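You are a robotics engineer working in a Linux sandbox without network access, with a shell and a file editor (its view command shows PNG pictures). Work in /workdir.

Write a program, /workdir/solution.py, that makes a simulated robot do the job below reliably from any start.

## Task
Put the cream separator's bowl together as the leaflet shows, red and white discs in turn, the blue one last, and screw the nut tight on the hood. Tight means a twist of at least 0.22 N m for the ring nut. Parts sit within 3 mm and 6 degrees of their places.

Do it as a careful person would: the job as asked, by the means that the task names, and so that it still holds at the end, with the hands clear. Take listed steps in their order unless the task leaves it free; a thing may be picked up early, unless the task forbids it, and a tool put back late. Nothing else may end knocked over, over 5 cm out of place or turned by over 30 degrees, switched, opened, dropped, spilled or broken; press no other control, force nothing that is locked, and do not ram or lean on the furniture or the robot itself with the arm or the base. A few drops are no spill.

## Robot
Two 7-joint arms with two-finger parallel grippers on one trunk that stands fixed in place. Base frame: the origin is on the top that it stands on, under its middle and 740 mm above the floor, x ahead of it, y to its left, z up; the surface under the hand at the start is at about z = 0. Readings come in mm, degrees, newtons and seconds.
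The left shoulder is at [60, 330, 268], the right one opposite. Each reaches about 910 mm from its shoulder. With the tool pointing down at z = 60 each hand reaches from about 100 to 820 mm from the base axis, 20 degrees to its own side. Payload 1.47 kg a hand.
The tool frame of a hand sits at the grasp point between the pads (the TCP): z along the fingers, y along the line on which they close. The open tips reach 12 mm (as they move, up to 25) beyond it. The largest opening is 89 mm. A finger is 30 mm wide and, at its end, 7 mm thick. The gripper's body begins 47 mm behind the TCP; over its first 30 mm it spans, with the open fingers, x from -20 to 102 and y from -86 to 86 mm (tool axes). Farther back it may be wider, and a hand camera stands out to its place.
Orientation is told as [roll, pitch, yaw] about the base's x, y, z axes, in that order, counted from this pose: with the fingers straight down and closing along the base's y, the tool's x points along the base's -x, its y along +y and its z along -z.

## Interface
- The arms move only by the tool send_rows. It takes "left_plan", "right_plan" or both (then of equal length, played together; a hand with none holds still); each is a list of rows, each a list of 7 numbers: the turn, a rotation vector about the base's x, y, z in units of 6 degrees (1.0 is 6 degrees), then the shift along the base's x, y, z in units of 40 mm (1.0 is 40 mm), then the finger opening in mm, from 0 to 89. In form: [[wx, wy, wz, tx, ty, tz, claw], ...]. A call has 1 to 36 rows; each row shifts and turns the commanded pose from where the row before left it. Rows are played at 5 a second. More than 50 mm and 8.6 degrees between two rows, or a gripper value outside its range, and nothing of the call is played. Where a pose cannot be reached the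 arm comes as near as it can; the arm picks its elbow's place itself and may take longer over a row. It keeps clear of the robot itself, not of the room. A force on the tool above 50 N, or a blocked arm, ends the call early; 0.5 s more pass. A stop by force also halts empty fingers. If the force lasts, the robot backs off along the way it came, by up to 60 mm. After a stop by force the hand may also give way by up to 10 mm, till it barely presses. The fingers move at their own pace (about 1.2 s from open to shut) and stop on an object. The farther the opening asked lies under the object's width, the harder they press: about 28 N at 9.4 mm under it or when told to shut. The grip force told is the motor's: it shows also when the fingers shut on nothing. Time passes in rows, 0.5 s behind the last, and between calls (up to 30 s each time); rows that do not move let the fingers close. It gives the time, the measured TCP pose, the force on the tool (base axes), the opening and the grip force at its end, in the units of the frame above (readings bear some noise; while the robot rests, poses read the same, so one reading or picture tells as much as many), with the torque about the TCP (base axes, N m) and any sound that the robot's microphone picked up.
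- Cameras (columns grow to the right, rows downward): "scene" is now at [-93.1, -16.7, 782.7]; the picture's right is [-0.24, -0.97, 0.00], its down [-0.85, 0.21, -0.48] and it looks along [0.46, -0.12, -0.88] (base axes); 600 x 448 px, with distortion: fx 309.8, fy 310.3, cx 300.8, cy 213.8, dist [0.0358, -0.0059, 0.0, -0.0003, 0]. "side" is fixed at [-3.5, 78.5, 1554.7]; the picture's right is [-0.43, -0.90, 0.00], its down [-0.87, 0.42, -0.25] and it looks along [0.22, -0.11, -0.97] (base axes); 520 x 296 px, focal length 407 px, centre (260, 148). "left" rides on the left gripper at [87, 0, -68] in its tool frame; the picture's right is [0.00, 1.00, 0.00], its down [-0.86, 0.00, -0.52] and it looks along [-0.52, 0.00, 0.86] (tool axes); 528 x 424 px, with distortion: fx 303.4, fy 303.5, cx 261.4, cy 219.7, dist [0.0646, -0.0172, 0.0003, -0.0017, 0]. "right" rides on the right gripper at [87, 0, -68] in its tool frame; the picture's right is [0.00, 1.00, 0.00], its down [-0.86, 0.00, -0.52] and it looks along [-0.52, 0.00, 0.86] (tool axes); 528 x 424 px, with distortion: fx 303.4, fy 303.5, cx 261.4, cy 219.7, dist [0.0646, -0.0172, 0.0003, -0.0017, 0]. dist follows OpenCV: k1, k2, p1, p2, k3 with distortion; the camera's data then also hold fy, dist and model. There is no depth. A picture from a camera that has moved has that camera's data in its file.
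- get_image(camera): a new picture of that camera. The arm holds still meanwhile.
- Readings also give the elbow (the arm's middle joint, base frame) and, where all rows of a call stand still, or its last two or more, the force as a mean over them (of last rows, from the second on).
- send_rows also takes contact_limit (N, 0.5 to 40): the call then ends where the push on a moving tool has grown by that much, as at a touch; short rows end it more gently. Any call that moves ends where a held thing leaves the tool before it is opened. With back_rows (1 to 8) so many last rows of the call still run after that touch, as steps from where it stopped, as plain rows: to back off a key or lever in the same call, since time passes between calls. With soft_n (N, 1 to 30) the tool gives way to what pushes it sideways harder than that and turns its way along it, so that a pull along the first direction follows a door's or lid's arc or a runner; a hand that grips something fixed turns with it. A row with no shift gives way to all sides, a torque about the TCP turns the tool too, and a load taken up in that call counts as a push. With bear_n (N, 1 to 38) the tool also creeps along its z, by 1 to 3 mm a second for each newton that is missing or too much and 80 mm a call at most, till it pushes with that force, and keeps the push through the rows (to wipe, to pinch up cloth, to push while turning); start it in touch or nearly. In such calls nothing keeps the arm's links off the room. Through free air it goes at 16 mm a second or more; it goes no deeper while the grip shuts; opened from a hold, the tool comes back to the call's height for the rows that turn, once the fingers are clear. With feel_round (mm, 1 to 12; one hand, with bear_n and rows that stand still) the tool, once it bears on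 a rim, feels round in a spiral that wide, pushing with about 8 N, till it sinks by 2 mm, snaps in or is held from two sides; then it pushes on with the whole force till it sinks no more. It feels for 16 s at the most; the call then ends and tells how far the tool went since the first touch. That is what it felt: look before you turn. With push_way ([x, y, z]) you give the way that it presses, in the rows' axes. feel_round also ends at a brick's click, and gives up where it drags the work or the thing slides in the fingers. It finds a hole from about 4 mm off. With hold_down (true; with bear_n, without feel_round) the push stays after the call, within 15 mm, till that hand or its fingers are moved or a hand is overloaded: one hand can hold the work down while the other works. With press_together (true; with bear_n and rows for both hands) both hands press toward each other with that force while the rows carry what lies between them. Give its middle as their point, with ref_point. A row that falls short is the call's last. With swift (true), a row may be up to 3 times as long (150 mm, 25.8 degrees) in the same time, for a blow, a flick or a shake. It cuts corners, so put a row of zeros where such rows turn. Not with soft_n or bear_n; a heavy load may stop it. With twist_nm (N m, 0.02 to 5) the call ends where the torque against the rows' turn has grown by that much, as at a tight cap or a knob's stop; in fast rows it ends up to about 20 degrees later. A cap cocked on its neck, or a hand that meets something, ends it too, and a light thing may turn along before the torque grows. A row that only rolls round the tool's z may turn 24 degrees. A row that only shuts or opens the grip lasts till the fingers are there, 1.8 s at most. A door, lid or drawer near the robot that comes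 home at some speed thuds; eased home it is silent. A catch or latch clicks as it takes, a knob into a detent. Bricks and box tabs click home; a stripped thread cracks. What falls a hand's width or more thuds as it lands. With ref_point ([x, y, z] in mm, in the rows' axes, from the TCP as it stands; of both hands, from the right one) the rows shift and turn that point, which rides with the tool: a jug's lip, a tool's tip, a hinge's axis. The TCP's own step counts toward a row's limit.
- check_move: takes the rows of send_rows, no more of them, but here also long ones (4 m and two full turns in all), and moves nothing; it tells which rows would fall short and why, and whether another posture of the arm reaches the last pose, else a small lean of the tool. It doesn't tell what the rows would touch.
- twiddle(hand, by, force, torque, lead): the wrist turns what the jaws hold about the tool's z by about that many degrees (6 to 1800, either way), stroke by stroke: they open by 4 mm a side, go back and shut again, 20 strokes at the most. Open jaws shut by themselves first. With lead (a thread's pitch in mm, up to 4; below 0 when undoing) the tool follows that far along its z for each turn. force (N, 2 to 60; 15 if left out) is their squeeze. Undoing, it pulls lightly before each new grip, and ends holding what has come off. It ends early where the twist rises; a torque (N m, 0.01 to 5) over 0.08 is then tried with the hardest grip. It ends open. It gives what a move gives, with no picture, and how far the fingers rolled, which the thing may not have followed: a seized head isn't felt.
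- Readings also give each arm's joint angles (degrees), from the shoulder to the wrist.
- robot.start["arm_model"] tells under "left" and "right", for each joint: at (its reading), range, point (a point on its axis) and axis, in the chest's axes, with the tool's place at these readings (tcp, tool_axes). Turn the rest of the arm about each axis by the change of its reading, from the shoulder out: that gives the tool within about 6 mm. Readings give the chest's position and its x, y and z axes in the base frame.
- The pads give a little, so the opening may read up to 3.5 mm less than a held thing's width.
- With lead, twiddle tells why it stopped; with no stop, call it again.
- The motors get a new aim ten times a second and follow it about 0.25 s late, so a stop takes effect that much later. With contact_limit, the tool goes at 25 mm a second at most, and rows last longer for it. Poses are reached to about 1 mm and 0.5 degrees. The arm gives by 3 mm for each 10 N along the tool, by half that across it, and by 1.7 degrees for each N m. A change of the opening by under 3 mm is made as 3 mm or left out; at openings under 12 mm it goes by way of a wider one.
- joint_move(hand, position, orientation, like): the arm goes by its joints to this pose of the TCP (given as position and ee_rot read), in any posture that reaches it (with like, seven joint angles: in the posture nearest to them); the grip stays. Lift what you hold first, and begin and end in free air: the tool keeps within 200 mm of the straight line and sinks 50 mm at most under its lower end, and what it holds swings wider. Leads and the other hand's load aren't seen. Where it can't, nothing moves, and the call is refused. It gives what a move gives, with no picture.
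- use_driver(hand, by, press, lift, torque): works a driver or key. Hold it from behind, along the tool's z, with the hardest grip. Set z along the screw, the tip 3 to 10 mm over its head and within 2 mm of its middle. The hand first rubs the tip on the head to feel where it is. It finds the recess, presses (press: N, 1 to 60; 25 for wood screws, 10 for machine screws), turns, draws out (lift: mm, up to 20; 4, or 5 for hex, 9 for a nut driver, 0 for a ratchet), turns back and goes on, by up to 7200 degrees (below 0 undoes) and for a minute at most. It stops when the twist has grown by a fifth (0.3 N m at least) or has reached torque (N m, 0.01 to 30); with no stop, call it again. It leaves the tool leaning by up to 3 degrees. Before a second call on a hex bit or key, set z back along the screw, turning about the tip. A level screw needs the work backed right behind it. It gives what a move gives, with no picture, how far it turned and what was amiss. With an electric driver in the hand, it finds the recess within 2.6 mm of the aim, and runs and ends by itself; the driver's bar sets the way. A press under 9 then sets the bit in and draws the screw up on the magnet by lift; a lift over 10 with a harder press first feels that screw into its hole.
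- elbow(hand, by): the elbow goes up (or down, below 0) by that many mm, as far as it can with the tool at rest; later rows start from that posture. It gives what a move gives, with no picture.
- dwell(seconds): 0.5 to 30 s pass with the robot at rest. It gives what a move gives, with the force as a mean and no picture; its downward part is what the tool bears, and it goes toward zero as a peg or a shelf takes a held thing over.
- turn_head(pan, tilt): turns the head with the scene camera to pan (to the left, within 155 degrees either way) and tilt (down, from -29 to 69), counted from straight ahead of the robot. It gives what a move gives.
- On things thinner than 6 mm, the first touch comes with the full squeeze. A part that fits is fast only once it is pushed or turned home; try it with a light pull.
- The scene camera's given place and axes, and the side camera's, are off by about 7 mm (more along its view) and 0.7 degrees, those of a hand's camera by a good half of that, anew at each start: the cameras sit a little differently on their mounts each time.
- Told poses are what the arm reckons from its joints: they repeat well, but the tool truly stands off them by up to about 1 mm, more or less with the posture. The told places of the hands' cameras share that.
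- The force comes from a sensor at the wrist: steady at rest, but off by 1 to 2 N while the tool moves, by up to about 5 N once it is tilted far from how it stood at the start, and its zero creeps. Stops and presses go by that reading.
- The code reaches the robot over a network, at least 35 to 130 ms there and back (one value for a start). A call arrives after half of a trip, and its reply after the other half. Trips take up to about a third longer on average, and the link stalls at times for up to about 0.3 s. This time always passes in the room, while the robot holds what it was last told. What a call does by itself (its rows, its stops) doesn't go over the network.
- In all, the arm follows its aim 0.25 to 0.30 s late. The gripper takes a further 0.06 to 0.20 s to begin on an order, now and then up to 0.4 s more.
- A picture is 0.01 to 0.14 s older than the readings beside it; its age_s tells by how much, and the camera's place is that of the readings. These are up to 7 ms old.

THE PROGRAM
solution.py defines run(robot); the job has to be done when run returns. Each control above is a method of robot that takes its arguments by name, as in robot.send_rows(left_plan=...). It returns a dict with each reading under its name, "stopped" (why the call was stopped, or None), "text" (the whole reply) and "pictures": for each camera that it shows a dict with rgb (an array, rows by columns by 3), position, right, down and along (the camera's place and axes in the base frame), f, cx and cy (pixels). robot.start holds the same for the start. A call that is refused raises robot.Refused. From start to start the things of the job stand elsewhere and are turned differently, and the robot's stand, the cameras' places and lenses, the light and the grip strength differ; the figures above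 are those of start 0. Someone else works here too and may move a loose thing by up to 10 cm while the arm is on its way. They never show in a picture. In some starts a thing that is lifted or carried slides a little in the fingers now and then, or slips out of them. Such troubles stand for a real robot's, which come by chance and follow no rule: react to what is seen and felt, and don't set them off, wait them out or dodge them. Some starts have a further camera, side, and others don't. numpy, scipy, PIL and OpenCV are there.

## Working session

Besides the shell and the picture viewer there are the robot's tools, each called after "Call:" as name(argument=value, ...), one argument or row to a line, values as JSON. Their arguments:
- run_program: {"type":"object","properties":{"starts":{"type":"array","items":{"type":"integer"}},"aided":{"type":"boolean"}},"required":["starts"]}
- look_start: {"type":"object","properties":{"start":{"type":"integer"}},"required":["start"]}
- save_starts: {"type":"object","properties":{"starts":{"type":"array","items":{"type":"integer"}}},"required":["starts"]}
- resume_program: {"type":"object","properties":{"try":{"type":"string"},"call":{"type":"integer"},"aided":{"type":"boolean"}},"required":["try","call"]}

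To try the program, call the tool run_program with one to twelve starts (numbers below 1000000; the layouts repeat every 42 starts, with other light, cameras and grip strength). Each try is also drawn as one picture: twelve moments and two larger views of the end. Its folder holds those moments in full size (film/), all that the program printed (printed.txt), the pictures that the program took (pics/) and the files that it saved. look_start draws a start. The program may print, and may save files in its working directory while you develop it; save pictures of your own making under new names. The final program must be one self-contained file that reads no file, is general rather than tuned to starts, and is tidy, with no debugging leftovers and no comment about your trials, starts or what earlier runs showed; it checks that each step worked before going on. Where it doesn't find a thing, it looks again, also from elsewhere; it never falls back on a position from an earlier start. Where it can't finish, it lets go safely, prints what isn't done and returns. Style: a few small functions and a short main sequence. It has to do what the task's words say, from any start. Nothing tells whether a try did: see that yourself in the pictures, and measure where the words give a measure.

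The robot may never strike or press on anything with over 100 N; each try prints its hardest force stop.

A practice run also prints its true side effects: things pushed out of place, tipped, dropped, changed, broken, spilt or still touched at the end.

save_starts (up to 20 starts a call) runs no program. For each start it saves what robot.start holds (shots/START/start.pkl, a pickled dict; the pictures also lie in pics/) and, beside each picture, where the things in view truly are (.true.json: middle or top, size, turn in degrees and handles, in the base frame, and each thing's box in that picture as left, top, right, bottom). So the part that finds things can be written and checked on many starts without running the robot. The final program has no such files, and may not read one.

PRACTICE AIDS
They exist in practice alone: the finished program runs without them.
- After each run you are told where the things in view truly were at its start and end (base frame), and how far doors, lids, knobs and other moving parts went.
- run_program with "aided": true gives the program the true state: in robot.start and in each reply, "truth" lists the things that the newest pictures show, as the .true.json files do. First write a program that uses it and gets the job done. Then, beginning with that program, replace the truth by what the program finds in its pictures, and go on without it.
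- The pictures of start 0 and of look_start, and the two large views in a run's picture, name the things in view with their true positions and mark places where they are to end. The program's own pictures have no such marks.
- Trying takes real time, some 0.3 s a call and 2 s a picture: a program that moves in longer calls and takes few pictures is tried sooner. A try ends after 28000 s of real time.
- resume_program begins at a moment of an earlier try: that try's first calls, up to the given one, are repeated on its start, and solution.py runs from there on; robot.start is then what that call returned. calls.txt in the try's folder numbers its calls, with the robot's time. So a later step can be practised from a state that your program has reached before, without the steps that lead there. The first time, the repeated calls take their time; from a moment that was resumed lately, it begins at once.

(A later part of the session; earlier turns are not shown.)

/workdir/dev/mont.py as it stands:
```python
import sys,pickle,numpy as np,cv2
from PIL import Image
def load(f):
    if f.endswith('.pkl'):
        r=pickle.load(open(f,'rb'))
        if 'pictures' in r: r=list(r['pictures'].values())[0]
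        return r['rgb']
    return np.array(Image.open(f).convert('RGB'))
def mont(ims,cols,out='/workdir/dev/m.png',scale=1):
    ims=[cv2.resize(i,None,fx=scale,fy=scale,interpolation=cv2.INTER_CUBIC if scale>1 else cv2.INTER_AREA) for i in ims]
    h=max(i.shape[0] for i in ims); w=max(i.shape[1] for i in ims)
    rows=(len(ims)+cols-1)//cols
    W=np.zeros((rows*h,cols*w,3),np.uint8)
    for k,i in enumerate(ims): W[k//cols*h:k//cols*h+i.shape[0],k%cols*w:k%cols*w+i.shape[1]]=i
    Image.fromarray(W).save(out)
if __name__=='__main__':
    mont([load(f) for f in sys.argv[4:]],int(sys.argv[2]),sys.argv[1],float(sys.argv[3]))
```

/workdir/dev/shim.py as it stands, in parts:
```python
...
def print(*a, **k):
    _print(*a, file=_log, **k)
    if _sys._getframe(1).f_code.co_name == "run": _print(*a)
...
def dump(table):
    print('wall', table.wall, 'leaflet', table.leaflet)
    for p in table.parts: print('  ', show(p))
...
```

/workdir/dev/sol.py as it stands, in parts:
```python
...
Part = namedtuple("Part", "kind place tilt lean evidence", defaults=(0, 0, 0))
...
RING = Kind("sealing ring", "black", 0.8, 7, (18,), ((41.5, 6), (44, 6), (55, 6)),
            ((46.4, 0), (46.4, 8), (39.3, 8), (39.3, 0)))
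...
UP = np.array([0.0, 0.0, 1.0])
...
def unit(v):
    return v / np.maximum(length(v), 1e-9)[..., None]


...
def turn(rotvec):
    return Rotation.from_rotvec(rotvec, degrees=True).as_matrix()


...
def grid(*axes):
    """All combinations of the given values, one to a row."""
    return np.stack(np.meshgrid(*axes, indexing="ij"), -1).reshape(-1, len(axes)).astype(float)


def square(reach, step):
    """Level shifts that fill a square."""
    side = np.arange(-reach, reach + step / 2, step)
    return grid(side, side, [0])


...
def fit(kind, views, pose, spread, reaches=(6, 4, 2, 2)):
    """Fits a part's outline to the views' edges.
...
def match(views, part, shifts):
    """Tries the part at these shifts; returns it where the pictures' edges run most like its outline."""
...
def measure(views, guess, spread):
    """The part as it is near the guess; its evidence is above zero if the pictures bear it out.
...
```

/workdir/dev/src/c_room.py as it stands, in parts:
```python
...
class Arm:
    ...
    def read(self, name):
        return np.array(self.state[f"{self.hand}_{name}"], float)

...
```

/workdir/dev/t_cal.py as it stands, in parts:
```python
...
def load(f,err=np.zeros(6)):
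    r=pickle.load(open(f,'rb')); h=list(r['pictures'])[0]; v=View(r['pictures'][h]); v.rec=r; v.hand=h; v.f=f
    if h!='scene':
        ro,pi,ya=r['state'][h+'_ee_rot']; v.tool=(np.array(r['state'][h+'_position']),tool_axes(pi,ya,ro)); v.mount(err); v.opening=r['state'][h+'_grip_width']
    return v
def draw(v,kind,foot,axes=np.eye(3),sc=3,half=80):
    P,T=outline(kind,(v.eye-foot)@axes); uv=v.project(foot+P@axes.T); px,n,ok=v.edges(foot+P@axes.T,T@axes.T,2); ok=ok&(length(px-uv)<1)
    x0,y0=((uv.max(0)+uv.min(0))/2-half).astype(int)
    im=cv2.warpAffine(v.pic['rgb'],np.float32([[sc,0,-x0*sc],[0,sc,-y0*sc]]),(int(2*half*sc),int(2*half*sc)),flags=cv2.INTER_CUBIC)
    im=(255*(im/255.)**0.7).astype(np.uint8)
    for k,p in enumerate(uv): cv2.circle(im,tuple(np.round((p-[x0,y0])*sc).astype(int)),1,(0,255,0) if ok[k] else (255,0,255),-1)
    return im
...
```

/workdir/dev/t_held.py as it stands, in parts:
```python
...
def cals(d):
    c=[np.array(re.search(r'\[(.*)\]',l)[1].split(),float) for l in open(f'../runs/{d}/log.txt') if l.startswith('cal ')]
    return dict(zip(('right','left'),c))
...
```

```bash
cd /workdir/dev && cat mk.sh shim.py e1.py t_held.py lg sm; ls runs | tail -50
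```

```text
#!/bin/bash
cd /workdir/dev
cat src/a_head.py src/b_see.py src/c_room.py src/d_job.py > sol.py
if [ "$1" = final ]; then cp sol.py ../solution.py; else cat sol.py $@ shim.py > ../solution.py; fi
python3 -m py_compile ../solution.py && wc -l sol.py


# ================================================================ development shim
import pickle as _pk, sys as _sys, traceback as _tb
np.set_printoptions(precision=1, suppress=True, linewidth=220)
_log = open("log.txt", "w", buffering=1); _print = print
def print(*a, **k):
    _print(*a, file=_log, **k)
    if _sys._getframe(1).f_code.co_name == "run": _print(*a)
class _Spy:
    def __init__(s, robot):
        s._r = robot; s.start = robot.start; s.Refused = robot.Refused; s.last = robot.start; s.n = 0; s.calls = 0; s.truth = robot.start.get('truth', [])
    def __getattr__(s, name):
        f = getattr(s._r, name)
        def call(**k):
            r = f(**k); s.calls += 1
            who = [fr.name for fr in _tb.extract_stack()[-6:-1] if fr.name not in ('send', 'run', '<module>', '<listcomp>', '<genexpr>', '_run')][-3:]
            tag = f"[{s.calls}] {'>'.join(who)}"
            if name == 'get_image':
                s.n += 1; s.truth = r.get('truth', [])
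                _pk.dump(dict(pictures=r['pictures'], truth=s.truth, who=who, state={a: b for a, b in s.last.items() if a not in ('truth', 'pictures')}), open(f'p{s.n:03d}_{k["camera"]}.pkl', 'wb'))
                near = ''
                if k['camera'] in ('left', 'right'):
                    p = np.array(s.last[k['camera'] + '_position'])
                    near = [(t['name'], t['centre'], t['tilt'], t['foot_top_z'][0]) for t in s.truth if np.hypot(*(p[:2] - t['centre'][:2])) < 60][-2:]
                print(tag, f'p{s.n:03d}', near)
            elif name == 'check_move':
                if 'every row is in reach' not in r['text']: print(tag, 'CHECK', r['text'][:300].replace('\n', ' | '))
            else:
                s.last = r
                h = k.get('hand') or ('left' if 'left_plan' in k else 'right')
                extra = [l for l in r['text'].split('\n') if not l.startswith(('left_', 'right_', 'time_s', 'chest', 'head pan')) and 'joints allow' not in l and l.strip()]
                print(tag, f"t{r['time_s']:.0f}", h[0], np.array(r[h + '_position']), np.array(r[h + '_ee_rot']), 'F', np.array(r[h + '_ft_force']), 'w', r[h + '_grip_width'], 'J', np.array(r[h + '_joint angles']).round().astype(int), 'E', np.array(r[h + '_elbow']).round().astype(int), ' | '.join(extra).replace('the force on the tool changed by as much as was asked', 'CONTACT').split('; the commanded pose')[0][:400])
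            return r
        return call
def dump(table):
    print('wall', table.wall, 'leaflet', table.leaflet)
    for p in table.parts: print('  ', show(p))
def show(p):
    return p and f'{p.kind.name} {p.place}' + (f' tilt {p.tilt:.0f} lean {p.lean:.0f}' if p.tilt else '') + f' ev {p.evidence:.1f}'
_run = run
def run(robot):
    _run(_Spy(robot))
import re
def sub(f, a, b):
    p=f'src/{f}.py'; s=open(p).read(); assert s.count(a)==1, (f, s.count(a), a[:60]); open(p,'w').write(s.replace(a,b))
def swap(f, start, end, b):
    p=f'src/{f}.py'; s=open(p).read(); i=s.index(start); j=s.index(end, i+1) if end else len(s); open(p,'w').write(s[:i]+b+s[j:])
from t_cal import *
import re
NAME={'sealing ring':RING,'disc carrier':CARRIER,'ribbed disc':RED,'smooth disc':WHITE,'cream disc':BLUE,'bowl hood':HOOD,'ring nut':NUT}
def cals(d):
    c=[np.array(re.search(r'\[(.*)\]',l)[1].split(),float) for l in open(f'../runs/{d}/log.txt') if l.startswith('cal ')]
    return dict(zip(('right','left'),c))
def views(d):
    C=cals(d)
    for f in sorted(glob.glob(f'../runs/{d}/p*.pkl')):
        h=f[:-4].split('_')[-1]
        if h in C: v=load(f,C[h][:6]); v.spindle=np.r_[C[h][6:],0]; yield v
if __name__=='__main__':
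  for d in sys.argv[1:]:
    for v in views(d):
        for t in v.rec['truth']:
            if t['name'] in NAME and t['foot_top_z'][0]>145:
                k=NAME[t['name']]; foot=np.r_[t['centre'][:2],t['foot_top_z'][0]]; fw=unit(v.tool[1][:,0]*[1,1,0]); out=[]
                for off in ((0,0),(0,7),(4,0)):
                    x,sh,n=fit(k,[v],lambda x,_:(foot+(x[0]+off[0])*fw+(x[1]+off[1])*UP+x[2]*v.tool[1][:,1],np.eye(3)),(4,6,1),(10,6,4,2,2)); out+=[(x+[*off,0]).round(1),round(sh,2)]
                print(d[4:],k.name,*out)
#!/bin/bash
# lg RUN [grep pattern] 
sed -E 's/ +/ /g; s/\[ /[/g; s/ \]/]/g; s/\.0([],)])/\1/g; s/stopped in row [0-9]+ \((left|right) hand\): /STOP /' /workdir/runs/$1/log.txt | grep -E "${2:-.}" | cut -c1-${W:-260}
#!/bin/bash
# sm RUN... : short summary of the unusual events
for r in "$@"; do echo "== $r: $(grep -c '^plan' ../runs/$r/log.txt) plans, $(grep -c 'unflip t' ../runs/$r/log.txt) unflips, lowers $(awk '/^in hand/{if(n)printf "%d ",n/2; n=0} /lower>slide/{n++} END{printf "%d",n/2}' ../runs/$r/log.txt), torque $(grep -c 'rose to the torque' ../runs/$r/log.txt)/$(grep -c 'screw_down t' ../runs/$r/log.txt)"
W=500 ./lg $r 'Not done|thud|left the tool|seen None|last look.*(-inf|ev -[1-9])|^rests False|^offer|^set down|reach.*short by|blocked|leant|force on|plan.*(tilt|\[\]$)|grip>slide.*STOP|lift>slide.*STOP|Traceback|turn_over>let_go>view' | sed -E 's/ F \[[^]]*\]//; s/ J \[[^]]*\] E \[[^]]*\]//; s/(left|right) hand out of reach, approached as far as the arm can: //' | grep -v 'grip>slide.* 4[45][.0-9]* .*STOP' | head -${N:-8} | cut -c1-${W:-170}; donels: cannot access 'runs': No such file or directory
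```

```bash
cd /workdir/dev && cat t_cal.py | head -40; ls ../runs | tail -70 | tr '\n' ' '; W=330 ./lg 023_start24 | sed -n '/^plan sealing/,$p' | head -60
```

```text
exec(open('sol.py').read())
import pickle,glob,sys,time
from mont import mont
np.set_printoptions(precision=2,suppress=True,linewidth=200)
def load(f,err=np.zeros(6)):
    r=pickle.load(open(f,'rb')); h=list(r['pictures'])[0]; v=View(r['pictures'][h]); v.rec=r; v.hand=h; v.f=f
    if h!='scene':
        ro,pi,ya=r['state'][h+'_ee_rot']; v.tool=(np.array(r['state'][h+'_position']),tool_axes(pi,ya,ro)); v.mount(err); v.opening=r['state'][h+'_grip_width']
    return v
def draw(v,kind,foot,axes=np.eye(3),sc=3,half=80):
    P,T=outline(kind,(v.eye-foot)@axes); uv=v.project(foot+P@axes.T); px,n,ok=v.edges(foot+P@axes.T,T@axes.T,2); ok=ok&(length(px-uv)<1)
    x0,y0=((uv.max(0)+uv.min(0))/2-half).astype(int)
    im=cv2.warpAffine(v.pic['rgb'],np.float32([[sc,0,-x0*sc],[0,sc,-y0*sc]]),(int(2*half*sc),int(2*half*sc)),flags=cv2.INTER_CUBIC)
    im=(255*(im/255.)**0.7).astype(np.uint8)
    for k,p in enumerate(uv): cv2.circle(im,tuple(np.round((p-[x0,y0])*sc).astype(int)),1,(0,255,0) if ok[k] else (255,0,255),-1)
    return im
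def cal(views,place):
    near=place+grid(np.arange(-40,41,3),np.arange(-40,41,3),[0])
    P=np.array([next(likely_places(v,BASE,near),place) for v in views[:3]]); mid=P.mean(0); print('   ',P[:,:2].ravel())
    bias=np.mean([(mid-p)@v.tool[1] for p,v in zip(P,views)],0)
    def pose(x,v):
        v.mount(x[:6]+[*bias,0,0,0]); return mid+[*x[6:],0],np.eye(3)
    x,share,n=fit(BASE,views,pose,(5,5,5,.5,.5,.5,5,5),(6,4,3,2,2))
    return x[:6]+[*bias,0,0,0],mid+[*x[6:],0],share
if __name__=='__main__':
  ims=[]
  for d in sys.argv[1:]:
    V=[load(f) for f in sorted(glob.glob(f'../runs/{d}/p0*.pkl'))]
    for h in('right','left'):
        vs=[v for v in V if v.hand==h and 'calibrate' in v.rec['who']]; place=vs[0].tool[0]*[1,1,0]
        for sub in (vs[:3],vs):
            for v in vs: v.mount(np.zeros(6))
            t=time.time(); e,p,sh=cal(sub,place); print(d,h,e,p,round(sh,2),round(time.time()-t,1))
        for v in vs: v.mount(e)
        print('   per view',*[measure(v,BASE,p).place[:2]-p[:2] for v in vs])
        NAME={'sealing ring':RING,'disc carrier':CARRIER,'ribbed disc':RED,'smooth disc':WHITE,'cream disc':BLUE,'bowl hood':HOOD,'ring nut':NUT}
        E=[]
        for v in vs:
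            for t in v.rec['truth']:
                if t['name'] in NAME:
003_start0 004_start0 005_start0 006_start0 007_start0 008_start0 009_start0 010_start23 010_start3 011_start0 011_start23 012_start0 013_start1 013_start12 013_start2 013_start3 014_start1 014_start12 014_start2 014_start3 014_start4 014_start5 014_start6 014_start7 015_start0 016_start0 016_start7 017_start0 018_start1 018_start12 018_start14 018_start3 018_start4 018_start5 018_start6 018_start7 019_start12 019_start14 020_start12 021_start10 021_start11 021_start13 021_start15 021_start16 021_start17 021_start8 021_start9 022_start15 023_start18 023_start19 023_start20 023_start21 023_start22 023_start23 023_start24 023_start25 plan sealing ring [111.4 -97.7 0.] ev 3.0 [(6, 'left', 45, -3), (-4, 'right', 45, 318), (-7, 'left', 45, 27)]
[77] travel>park>follow t134 r [432.3 -274.9 363.1] [-0.1 16.7 -91.6] F [-0.1 0.5 -0.3] w 88.8 J [4 -21 -5 117 15 84 -91] E [6 -338 561] 
[78] travel>park>follow t136 r [344.7 -482.9 357.1] [0.3 8.5 -138.] F [0.2 0.3 -0.3] w 88.8 J [-17 -33 -12 126 1 83 -70] E [-56 -307 541] 
[79] travel>park>follow t138 r [174.1 -574.3 350.5] [-0.2 -0.2 174.9] F [0.2 0.1 0.] w 88.8 J [-39 -43 -17 131 -11 91 -46] E [-75 -241 518] 
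[80] pick>travel>follow t141 l [361.3 466.7 377.8] [-0.1 12.6 131.5] F [-0.2 -0.1 0.1] w 88.8 J [4 -35 -25 122 -3 85 -67] E [-67 361 536] 
[81] pick>travel>follow t143 l [438. 257.3 340.4] [0.3 23.9 85.] F [0.2 -0.4 0.1] w 88.8 J [27 -20 -25 119 16 80 -95] E [22 374 560] 
[82] pick>travel>follow t146 l [361.9 14.6 294.6] [-0.2 35. 38.5] F [0.1 -1.2 0.5] w 88.8 J [43 -1 -14 110 32 86 -119] E [103 307 562] 
[83] pick>travel>follow t148 l [164.3 -143.3 200.4] [0.2 45. -3.1] F [0.2 -0.9 0.6] w 88.8 J [60 22 0 99 36 88 -134] E [139 193 520] 
[84] pick>look_closely>view p020 [('sealing ring', [121, -102, 4], 0, 0)]
seen sealing ring [119.7 -102.1 0.] ev 4.5
[85] pick>grip>slide t154 l [172.1 -147.3 73.8] [0.2 45. -3.] F [0. -1. 0.7] w 15.6 J [60 34 1 101 38 76 -142] E [163 149 481] 
[86] pick>grip>view p021 []
last look sealing ring [120.2 -101.8 0.] ev 1.6
[87] pick>grip>slide t158 l [126.3 -144.9 28.5] [-0.4 45.2 -3.5] F [0.1 -1.3 0.7] w 15.6 J [62 36 4 108 41 67 -144] E [156 139 475] 
[88] pick>grip>set_fingers t159 l [127.8 -145.1 28.9] [-0.4 45.1 -3.5] F [-0.2 -1.4 0.5] w 6.5 J [62 36 4 107 41 67 -144] E [157 139 474] 
[89] pick>lift>slide t160 l [127.8 -145.2 36.9] [0.3 45.1 -3.] F [0. -1. 0.2] w 6.5 J [62 35 4 107 40 68 -143] E [155 141 478] 
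[90] pick>lift>slide t163 l [127.2 -145. 193.9] [0.1 45. -3.] F [0. -1.1 -0.1] w 6.5 J [61 19 4 104 38 84 -132] E [128 201 528] 
[91] put_on>travel>follow t165 l [232.5 -104. 263.8] [-0.3 45.3 43.] F [0.2 -0.9 -0.3] w 6.5 J [52 -5 -3 125 50 67 -111] E [80 309 564] 
[92] put_on>travel>follow t168 l [322.5 -40.2 193.5] [0.2 44.8 90.4] F [0.7 -0.7 0.1] w 6.5 J [53 -14 -5 148 72 28 -103] E [53 348 565] 
[93] put_on>centre>view p022 [('sealing ring', [281, -46, 161], 5, 151)]
in hand [6.4 6.9 0.] -0.4378802695198566
[94] put_on>lower>slide t169 l [315. -47.8 194.6] [-0.5 44.9 89.4] F [0.9 -0.5 -0.4] w 6.5 J [54 -14 -4 148 73 27 -103] E [52 347 565] 
[95] put_on>lower>slide t175 l [317.2 -47.6 64.5] [0.1 44.8 90.3] F [1.6 -0.3 0.] w 6.5 J [54 9 -4 144 108 29 -141] E [120 255 550] STOP CONTACT
[96] let_go>release>set_fingers t177 l [317.6 -48. 65.3] [0.1 45. 90.3] F [2.3 -1.4 2.4] w 13.7 J [54 9 -4 144 108 29 -141] E [120 255 550] 
[97] inspect>let_go>slide t179 l [316.5 -47.2 219.8] [0.1 44.8 90.3] F [0.4 -0.6 -0.3] w 13.9 J [51 -17 -2 147 67 29 -95] E [39 358 564] 
[98] inspect>let_go>set_fingers t181 l [316.5 -47.3 219.6] [0.1 44.8 90.3] F [0.4 -1. -0.1] w 88.8 J [51 -17 -2 147 67 29 -95] E [39 358 564] 
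[99] inspect>let_go>view p023 [('sealing ring', [276, -53, 31], 9, 17)]
rests True sealing ring [281.9 -49.7 21.3] ev 0.4
[100] look_around>travel>follow t184 l [296.8 -50.5 209.2] [0. 21.1 42.] F [0.2 -0.6 0.3] w 88.8 J [49 -3 0 126 25 60 -102] E [84 303 564] 
[101] look_around>travel>follow t187 l [279.6 -50. 200.3] [-0.1 -0.1 0.] F [0.2 -0.4 0.3] w 88.8 J [53 -4 7 126 0 58 -120] E [73 302 564] 
[102] on_spindle>look_around>view p024 [('sealing ring', [276, -53, 31], 9, 17)]
[103] look_around>travel>follow t189 l [279.6 -49.9 200.] [-0.1 -0.1 39.9] F [0.1 -0.6 0.4] w 88.8 J [51 -4 9 126 1 58 -81] E [73 301 564] 
[104] look_around>travel>follow t191 l [279.4 -49.9 200.2] [0.2 0.2 80.] F [0.3 -0.1 0.3] w 88.8 J [49 -4 10 126 1 58 -41] E [73 301 564] 
[105] look_around>travel>follow t193 l [279.3 -50.8 200.1] [-0.1 -0.3 119.8] F [0.4 -0.5 0.5] w 88.8 J [48 -4 12 126 1 58 -1] E [73 299 564] 
[106] on_spindle>look_around>view p025 [('sealing ring', [276, -53, 31], 9, 17)]
[107] look_around>travel>follow t195 l [279.7 -50.7 200.4] [0.2 0.1 159.9] F [-0.1 -0.4 0.4] w 88.8 J [46 -4 14 126 1 58 39] E [71 300 564] 
[108] look_around>travel>follow t197 l [278.9 -51.3 200.3] [-0.3 -0.4 -160.] F [-0.1 -0.7 0.5] w 88.8 J [44 -4 16 126 2 58 79] E [72 298 564] 
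[109] look_around>travel>follow t199 l [280. -49.8 199.5] [0.1 0.1 -119.9] F [0.3 -0.4 0.5] w 88.8 J [42 -4 18 126 1 58 119] E [70 299 564] 
[110] on_spindle>look_around>view p026 [('sealing ring', [276, -53, 31], 9, 17)]
[111] look_around>travel>follow t202 l [278.5 -51. 238.9] [0.3 0.1 -153.3] F [0.5 -0.6 0.3] w 88.8 J [43 -7 17 122 2 64 85] E [62 308 565] 
[112] look_around>travel>follow t203 l [280. -50.1 269.9] [0. 0. 179.9] F [0.2 -0.7 0.4] w 88.8 J [50 -7 10 118 1 69 59] E [62 314 565] 
[113] on_spindle>look_around>view p027 [('sealing ring', [276, -53, 31], 9, 17)]
[114] look_around>travel>follow t205 l [279.6 -50.3 269.4] [0. 0. 140.1] F [0. -0.3 0.5] w 88.8 J [51 -7 8 118 1 69 19] E [63 314 565] 
[115] look_around>travel>follow t207 l [279.5 -50.3 269.9] [0. 0. 99.8] F [0.1 -0.8 0.4] w 88.8 J [52 -7 7 118 1 69 -21] E [64 314 565] 
[116] look_around>travel>follow t210 l [280. -50.2 269.9] [0.1 0. 60.] F [0.2 -0.8 0.7] w 88.8 J [54 -7 6 118 1 69 -61] E [65 315 565] 
[117] on_spindle>look_around>view p028 [('sealing ring', [276, -53, 31], 9, 17)]
on spindle sealing ring [275.8 -52.8 26.4] tilt 9 lean -147 ev 3.6
plan sealing ring [275.8 -52.8 26.4] tilt 9 lean -147 ev inf [(12, 'left', 45, 33), (7, 'left', 45, 33), (-12, 'right', 45, 393)]
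[118] pick>travel>follow t212 l [285.6 4.1 201.] [-0.5 36.5 32.5] F [0.2 -1.2 0.3] w 88.8 J [51 -4 -14 130 35 72 -127] E [89 314 564] 
[119] pick>grip>slide t217 l [284.3 4.2 100.5] [0.1 36.3 32.7] F [0.3 -1.2 0.9] w 15.6 J [51 7 -12 134 42 60 -137] E [124 269 552] 
[120] pick>grip>view p029 [('sealing ring', [276, -53, 31], 9, 17)]
last look sealing ring [277.1 -51.4 28.9] tilt 8 lean -152 ev -0.5
[121] pick>grip>slide t220 l [264.4 -9.3 64.] [0.3 37.1 28.2] F [-0.1 -0.2 1.2] w 15.6 J [56 14 -14 133 46 58 -144] E [136 238 541] STOP CONTACT
[122] pick>grip>set_fingers t222 l [264.7 -9.5 64.3] [0.2 37.1 28.2] F [0.3 -1.5 1.3] w 0.0 J [56 14 -14 133 46 58 -144] E [136 238 541] 
[123] let_go>release>set_fingers t223 l [264.7 -9.5 64.2] [0.2 37.1 28.2] F [0.2 -1.1 0.5] w 13.9 J [56 14 -14 133 46 58 -144] E [136 238 541] 
[124] pick>let_go>slide t225 l [264.6 -9.1 219.7] [0.2 37.1 28.2] F [0.3 -1.4 0.6] w 13.9 J [55 -4 -14 127 34 75 -126] E [87 315 564] 
[125] pick>let_go>set_fingers t227 l [264.7 -9.1 219.6] [0.2 37.1 28.2] F [0.5 -1. 0.6] w 88.8 J [55 -4 -14 127 34 75 -126] E [87 314 564] 
[126] pick>let_go>view p030 [('sealing ring', [277, -52, 31], 9, 17)]
[127] glance>park>follow t230 l [382.3 159.6 252.1] [-0.2 27.9 67.3] F [0.4 -1.1 0.6] w 88.8 J [39 -21 -24 135 21 68 -105] E [27 385 559] 
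[128] glance>park>follow t232 l [392.3 347.8 284.9] [-0.1 18.5 106.1] F [0.6 -0.6 0.4] w 88.8 J [17 -34 -26 138 4 70 -81] E [-55 388 536] 
```

```bash
cd /workdir/dev && cat > t_ring.py <<'EOF'
from t_held import *
import os
def cases():
    for d in sorted(os.listdir('../runs')):
        if d[:3]<'014' or not os.path.exists(f'../runs/{d}/log.txt'): continue
        L=open(f'../runs/{d}/log.txt').read()
        C=cals(d)
        for m in re.finditer(r"centre>view (p\d+) .*sealing ring', \[[^]]*\], \d+, (1\d\d)",L):
            f=glob.glob(f'../runs/{d}/{m[1]}_*')[0]; h=f[:-4].split('_')[-1]
            if h not in C: continue
            v=load(f,C[h][:6]); v.spindle=np.r_[C[h][6:],0]; v.d=d
            t=[t for t in v.rec['truth'] if t['name']=='sealing ring'][0]
            b=[t for t in v.rec['truth'] if 'base' in t['name']]
            v.t=t; v.true=np.array(t['centre'],float)-4*UP
            if b: v.true[:2]+=v.spindle[:2]-b[0]['centre'][:2]
            yield v
if __name__=='__main__':
    ims=[]
    for v in cases():
        fw=unit(v.tool[1][:,0]*[1,1,0]); sd=v.tool[1][:,1]; A=np.array([fw,sd,UP]).T
        exp=Part(RING,v.spindle+165*UP)
        old=measure([v],match([v],exp,square(10,1)),(3,3))
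        new=measure([v],match([v],exp,square(10,1)),(3,3,6,6,6))
        print(v.d,v.hand,'side',round(((exp.place-v.tool[0])@A)[1]),'true',(v.true-exp.place)@A,v.t['tilt'],'old',((old.place-v.true)@A)[:2],round(old.evidence,1),'5dof',(new.place-v.true)@A,round(new.tilt),round(new.evidence,1))
        ims.append(draw(v,RING,v.true,sc=1.3,half=150))
    pickle.dump(ims,open('/tmp/ims.pkl','wb'))
    n=6; ims+= [ims[0]*0]*(-len(ims)%n)
    cv2.imwrite('/tmp/m.png',np.vstack([np.hstack(ims[i:i+n]) for i in range(0,len(ims),n)])[...,::-1])
EOF
python3 t_ring.py
```

```text
018_start1 left side 43 true [-3.08  0.17  0.  ] 2 old [-0.23  0.14] 2.8 5dof [-0.26 -0.17 -2.1 ] 7 3.4
018_start12 right side -43 true [-0.9   0.44 -1.  ] 1 old [-0.9   0.45] -inf 5dof [-0.9   0.45  1.  ] 0 -inf
018_start14 left side -43 true [-5.8  -0.79  0.  ] 0 old [-0.41  0.61] -inf 5dof [-0.51  1.   -0.76] 0 3.3
018_start3 right side -43 true [-1.16  0.6  -1.  ] 0 old [-0.96 -0.48] 1.8 5dof [ 0.9  -1.54 -5.6 ] 0 3.8
018_start4 left side 44 true [-6.08 -1.31 -1.  ] 0 old [-1.26  0.74] 2.6 5dof [-0.14  1.44 -2.94] 0 -inf
018_start5 right side -42 true [-3.9  -0.15  1.  ] 2 old [ 0.04 -0.3 ] 3.4 5dof [ 0.38 -0.38 -3.97] 6 3.8
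018_start6 right side 43 true [-5.53 -0.95  1.  ] 1 old [-0.19  0.58] -inf 5dof [-1.16  0.24  2.96] 0 -inf
018_start7 left side -43 true [-0.73  1.08  1.  ] 0 old [-1.95  0.08] 2.7 5dof [-2.46  0.95 -2.29] 8 3.5
019_start12 left side -44 true [-5.39  0.59  1.  ] 6 old [-1.53 -0.1 ] 0.7 5dof [-0.1  -0.62 -4.97] 0 3.4
019_start14 left side -43 true [-5.89 -0.74  0.  ] 0 old [-0.81  1.02] -inf 5dof [-0.81  1.02  0.  ] 0 -inf
021_start10 left side 42 true [-5.    0.17  1.  ] 1 old [0.51 0.25] 3.0 5dof [ 0.49  0.2  -2.6 ] 5 3.3
021_start11 left side -43 true [-1.18  0.23 -1.  ] 0 old [-0.75  0.47] 2.9 5dof [ 0.2   0.27 -4.14] 7 3.7
021_start13 right side 43 true [-5.05  0.71  0.  ] 2 old [-0.18  0.58] -inf 5dof [-0.18  0.58  0.  ] 0 -inf
021_start15 left side 43 true [-5.26 -0.38  1.  ] 0 old [-0.69  1.09] 2.4 5dof [-0.51  1.   -2.2 ] 0 2.8
021_start16 left side 42 true [-7.04  0.64  0.  ] 0 old [-1.56 -0.16] -inf 5dof [-1.56 -0.16  0.  ] 0 -inf
021_start17 right side 43 true [-5.99 -0.63  0.  ] 1 old [-0.71  0.98] -inf 5dof [-0.71  0.98  0.  ] 0 -inf
021_start8 left side 44 true [ 0.88 -0.48  0.  ] 0 old [-0.1  -0.89] 3.8 5dof [-0.02 -1.04 -1.3 ] 0 3.9
021_start9 right side 43 true [-4.03 -0.82 -5.  ] 3 old [-2.77 -1.57] -inf 5dof [-2.77 -1.57  5.  ] 0 -inf
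023_start18 right side -42 true [-0.43 -0.99  1.  ] 1 old [-1.31  0.15] 2.3 5dof [-1.73  0.64 -1.96] 6 3.3
023_start19 left side -43 true [-1.49 -0.52 -1.  ] 0 old [-0.81  1.27] 2.4 5dof [-2.1   2.99  3.05] 9 3.3
023_start20 left side -43 true [-5.97  0.19  0.  ] 0 old [ 0.09 -0.01] 3.3 5dof [ 0.21 -0.   -2.25] 0 3.1
023_start21 right side 43 true [-5.09 -0.4   1.  ] 1 old [-0.13  1.7 ] -inf 5dof [-0.13  1.7  -1.  ] 0 -inf
023_start22 left side 43 true [ 0.8  -0.67  1.  ] 6 old [1.39 1.92] 1.8 5dof [-0.05 -0.33  1.61] 10 2.7
023_start23 left side 42 true [-0.91  0.68  0.  ] 1 old [-0.33  0.13] 2.8 5dof [-0.79 -0.49 -0.27] 0 3.4
023_start24 left side 43 true [-4.49 -1.64 -8.  ] 5 old [-2.71 -5.06] -0.5 5dof [-2.68 -5.72  6.16] 14 1.9
023_start25 right side -43 true [-3.09  0.21  2.  ] 2 old [-0.82 -4.4 ] -3.2 5dof [ 5.25 -5.91 -7.73] 15 3.3
```

View /tmp/m.png

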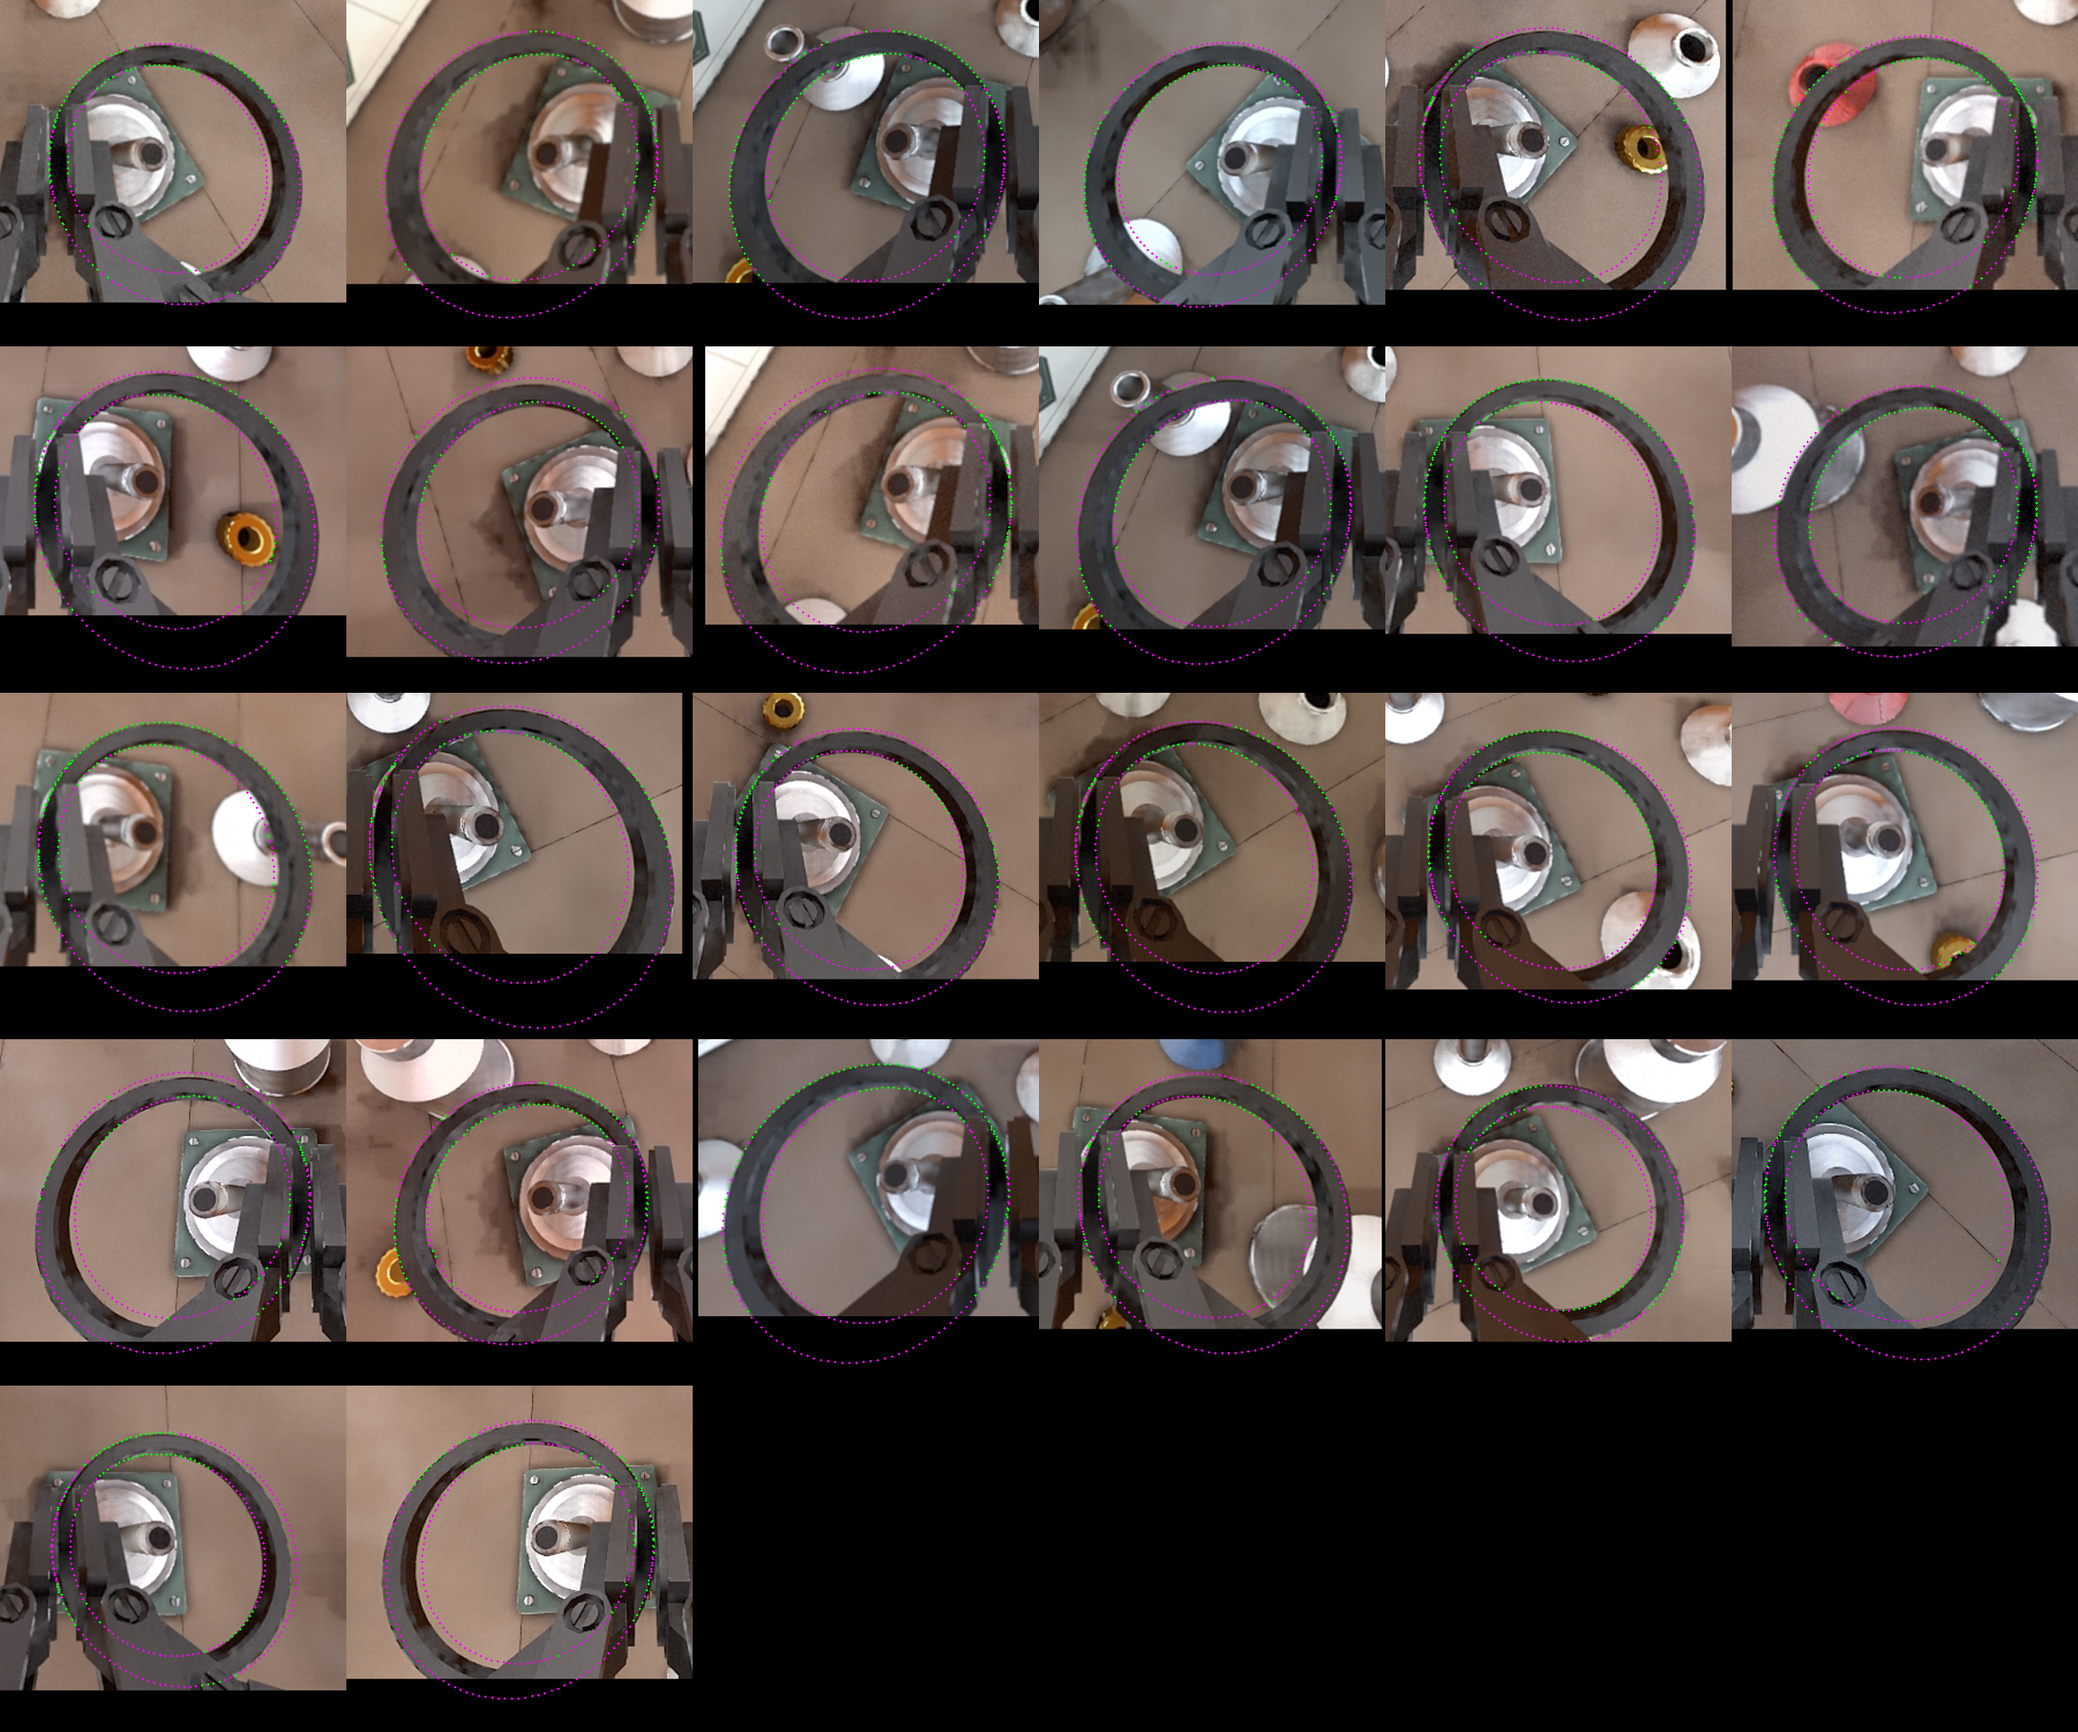

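```bash
cd /workdir/dev && cat > t_ring2.py <<'EOF'
from t_ring import *
R={}
for v in cases():
    fw=unit(v.tool[1][:,0]*[1,1,0]); sd=v.tool[1][:,1]; A=np.array([fw,sd,UP]).T
    out=[]
    for name,K in (('box',RING),('cham',RING._replace(profile=((45.4,0),(46.4,1.2),(46.4,6.8),(45.4,8),(40.3,8),(39.3,6.8),(39.3,1.2))))):
        exp=Part(K,v.spindle+165*UP)
        m=match([v],exp,grid(np.arange(-10,10.1,0.5),[0],[0])@A.T)
        m2=match([v],exp,grid(np.arange(-10,10.1,0.5),[-1,0,1],range(-10,3))@A.T)
        x,sh,n=fit(K,[v],lambda x,_:(m2.place+A@x,np.eye(3)),(3,0.1,3))
        f2=m2.place+A@x
        x,sh3,n=fit(K,[v],lambda x,_:(m2.place+A@x[:3],turn([*x[3:],0])),(3,0.1,3,5,5))
        f3=m2.place+A@x[:3]
        for k,p in (('m',m.place),('m2',m2.place),('f2',f2),('f3',f3)):
            R.setdefault(name+k,[]).append((p-v.true)@A)
        out+=[name,((m.place-v.true)@A).round(1),((m2.place-v.true)@A).round(1),((f3-v.true)@A).round(1),round(sh3,2)]
    print(v.d,((v.true-exp.place)@A).round(1),*out)
for k,e in R.items(): e=np.array(e); print(k,e.mean(0),e.std(0),abs(e).max(0))
EOF
python3 t_ring2.py
```

```text
018_start1 [-3.1  0.2  0. ] box [-0.4 -0.2  0. ] [-0.4 -0.2  2. ] [-0.4 -0.2 -1.2] 0.97 cham [-0.4 -0.2  0. ] [-0.4 -0.2  2. ] [-0.6 -0.1  1.5] 0.97
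018_start12 [-0.9  0.4 -1. ] box [-0.6 -0.4  1. ] [-0.1 -0.4 -1. ] [ 0.3 -0.4 -3.5] 0.94 cham [-0.1 -0.4  1. ] [-0.6 -0.4 -1. ] [-0.6 -0.4 -1. ] 0
018_start14 [-5.8 -0.8  0. ] box [-0.7  0.8  0. ] [-0.7  0.8  1. ] [-0.7  0.8  1. ] 0 cham [-0.7  0.8  0. ] [-0.7  0.8  2. ] [-0.7  0.8  2. ] 0
018_start3 [-1.2  0.6 -1. ] box [-0.8 -0.6  1. ] [-0.8 -0.6  0. ] [-0.  -0.7 -3. ] 0.88 cham [-0.8 -0.6  1. ] [-0.8 -0.6  0. ] [-0.5 -0.6  0.9] 0.94
018_start4 [-6.1 -1.3 -1. ] box [-1.4  1.3  1. ] [-1.4  0.3  1. ] [-0.9  0.3 -1.3] 0.88 cham [-1.4  1.3  1. ] [-1.4  0.3  2. ] [-1.5  0.3  3. ] 0.9
018_start5 [-3.9 -0.2  1. ] box [-0.1  0.1 -1. ] [-0.6  0.1  0. ] [-0.1  0.1 -1.8] 0.96 cham [-0.1  0.1 -1. ] [-0.1  0.1  1. ] [-0.4  0.1  0.9] 0.98
018_start6 [-5.5 -1.   1. ] box [ 0.   0.9 -1. ] [-0.5  0.9  1. ] [-0.5  0.8 -1. ] 0 cham [ 0.   0.9 -1. ] [-0.5  0.9  1. ] [-0.5  0.9  1. ] 0
018_start7 [-0.7  1.1  1. ] box [-1.8 -1.1 -1. ] [-2.3 -0.1 -1. ] [-1.8 -0.  -3. ] 0.91 cham [-1.8 -1.1 -1. ] [-2.3 -0.1 -0. ] [-2.3 -0.   0.5] 0.91
019_start12 [-5.4  0.6  1. ] box [-1.6 -0.6 -1. ] [-2.1  0.4  0. ] [-1.   0.3 -2.4] 0.9 cham [-1.6 -0.6 -1. ] [-2.1  0.4  0. ] [-1.4  0.4  2.1] 0.86
019_start14 [-5.9 -0.7  0. ] box [-1.1  0.7  0. ] [-1.6  0.7  1. ] [-1.6  0.7  1. ] 0 cham [-1.1  0.7  0. ] [-1.1  0.7  1. ] [-1.1  0.7  1. ] 0
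021_start10 [-5.   0.2  1. ] box [ 0.5 -0.2 -1. ] [-0.  -0.2  1. ] [ 0.2 -0.2 -1.5] 0.97 cham [ 0.5 -0.2 -1. ] [-0.   0.8  0. ] [0.6 0.8 0.4] 0.93
021_start11 [-1.2  0.2 -1. ] box [-0.3 -0.2  1. ] [-0.3 -0.2 -1. ] [ 0.5 -0.2 -4.5] 1.0 cham [ 0.2 -0.2  1. ] [-0.3  0.8  1. ] [-0.8  0.7  0.5] 0.99
021_start13 [-5.   0.7  0. ] box [ 0.  -0.7  0. ] [0.  0.3 1. ] [0.  0.3 1. ] 0 cham [ 0.  -0.7  0. ] [0.  0.3 1. ] [0.  0.3 1. ] 0
021_start15 [-5.3 -0.4  1. ] box [-0.2  0.4 -1. ] [-0.7  1.4 -1. ] [-0.7  1.4 -1. ] 0 cham [-0.2  0.4 -1. ] [-1.2  0.4  1. ] [-1.2  0.4  1. ] 0
021_start16 [-7.   0.6  0. ] box [-1.5 -0.6  0. ] [-1.5 -0.6  2. ] [-1.5 -0.6  2. ] 0 cham [-1.5 -0.6  0. ] [-1.5 -0.6  2. ] [-1.5 -0.6  2. ] 0
021_start17 [-6.  -0.6  0. ] box [-0.5  0.6  0. ] [-1.   0.6  1. ] [-1.   0.6  1. ] 0 cham [-0.5  0.6  0. ] [-0.5  0.6  1. ] [-0.5  0.6  1. ] 0
021_start8 [ 0.9 -0.5  0. ] box [-0.4  0.5  0. ] [-0.4 -0.5 -0. ] [ 0.3 -0.6 -1.7] 1.0 cham [0.1 0.5 0. ] [-0.4 -0.5  1. ] [-0.1 -0.6  1.5] 1.0
021_start9 [-4.  -0.8 -5. ] box [-2.5  0.8  5. ] [-1.  -0.2  0. ] [-0.8 -0.2 -0.9] 0.88 cham [-2.   0.8  5. ] [-1.  -0.2  0. ] [-1.1 -0.2  1.8] 0.9
023_start18 [-0.4 -1.   1. ] box [-1.1  1.  -1. ] [-2.1 -0.   1. ] [-1.3  0.  -1.9] 0.93 cham [-1.1  1.  -1. ] [-2.1 -0.   1. ] [-1.7  0.   2. ] 0.93
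023_start19 [-1.5 -0.5 -1. ] box [-1.   0.5  1. ] [-1.   1.5  2. ] [-1.2  1.6  0.9] 0.9 cham [-1.   0.5  1. ] [-1.   1.5  2. ] [-1.5  1.6  3.3] 0.91
023_start20 [-6.   0.2  0. ] box [-0.  -0.2  0. ] [-0.  -0.2  0. ] [ 0.3 -0.2 -1.9] 0.95 cham [-0.  -0.2  0. ] [-0.  -0.2  0. ] [ 0.1 -0.2  1.3] 0.94
023_start21 [-5.1 -0.4  1. ] box [-0.4  0.4 -1. ] [-0.9  0.4  1. ] [-0.9  0.4  1. ] 0 cham [ 0.1  0.4 -1. ] [-0.9  1.4  1. ] [-0.9  1.4  1. ] 0
023_start22 [ 0.8 -0.7  1. ] box [ 0.7  0.7 -1. ] [1.2 1.7 0. ] [ 1.3  1.6 -2.3] 0.78 cham [ 0.7  0.7 -1. ] [1.2 1.7 0. ] [1.1 1.7 0.1] 0.79
023_start23 [-0.9  0.7  0. ] box [-0.1 -0.7  0. ] [-1.1  0.3  2. ] [-0.3  0.3 -0.6] 0.94 cham [-0.1 -0.7  0. ] [-1.1  0.3  2. ] [-0.6  0.3  3.2] 0.95
023_start24 [-4.5 -1.6 -8. ] box [-1.5  1.7  8. ] [-0.   0.6 -2. ] [ 0.7  0.6 -4.1] 0.93 cham [-1.5  1.7  8. ] [-0.   0.6 -2. ] [ 0.2  0.6 -0.5] 0.9
023_start25 [-3.1  0.2  2. ] box [ 0.1 -0.2 -2. ] [-0.9 -1.2  0. ] [ 0.6 -1.2 -3.1] 0.92 cham [ 0.1 -0.2 -2. ] [-0.9 -1.2  0. ] [ 0.3 -1.2  1.1] 0.88
boxm [-0.64  0.18  0.27] [0.74 0.69 2.01] [2.47 1.65 8.  ]
boxm2 [-0.78  0.22  0.42] [0.76 0.68 1.04] [2.27 1.67 2.  ]
boxf2 [-0.55  0.22 -0.17] [0.73 0.67 1.56] [1.97 1.67 4.47]
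boxf3 [-0.4   0.22 -1.26] [0.78 0.67 1.73] [1.81 1.65 4.47]
chamm [-0.55  0.18  0.27] [0.74 0.69 2.01] [1.97 1.65 8.  ]
chamm2 [-0.76  0.3   0.73] [0.75 0.68 0.98] [2.27 1.67 2.  ]
chamf2 [-0.68  0.3   0.66] [0.75 0.68 1.47] [2.24 1.66 4.07]
chamf3 [-0.66  0.3   1.25] [0.76 0.68 1.  ] [2.29 1.66 3.33]
```

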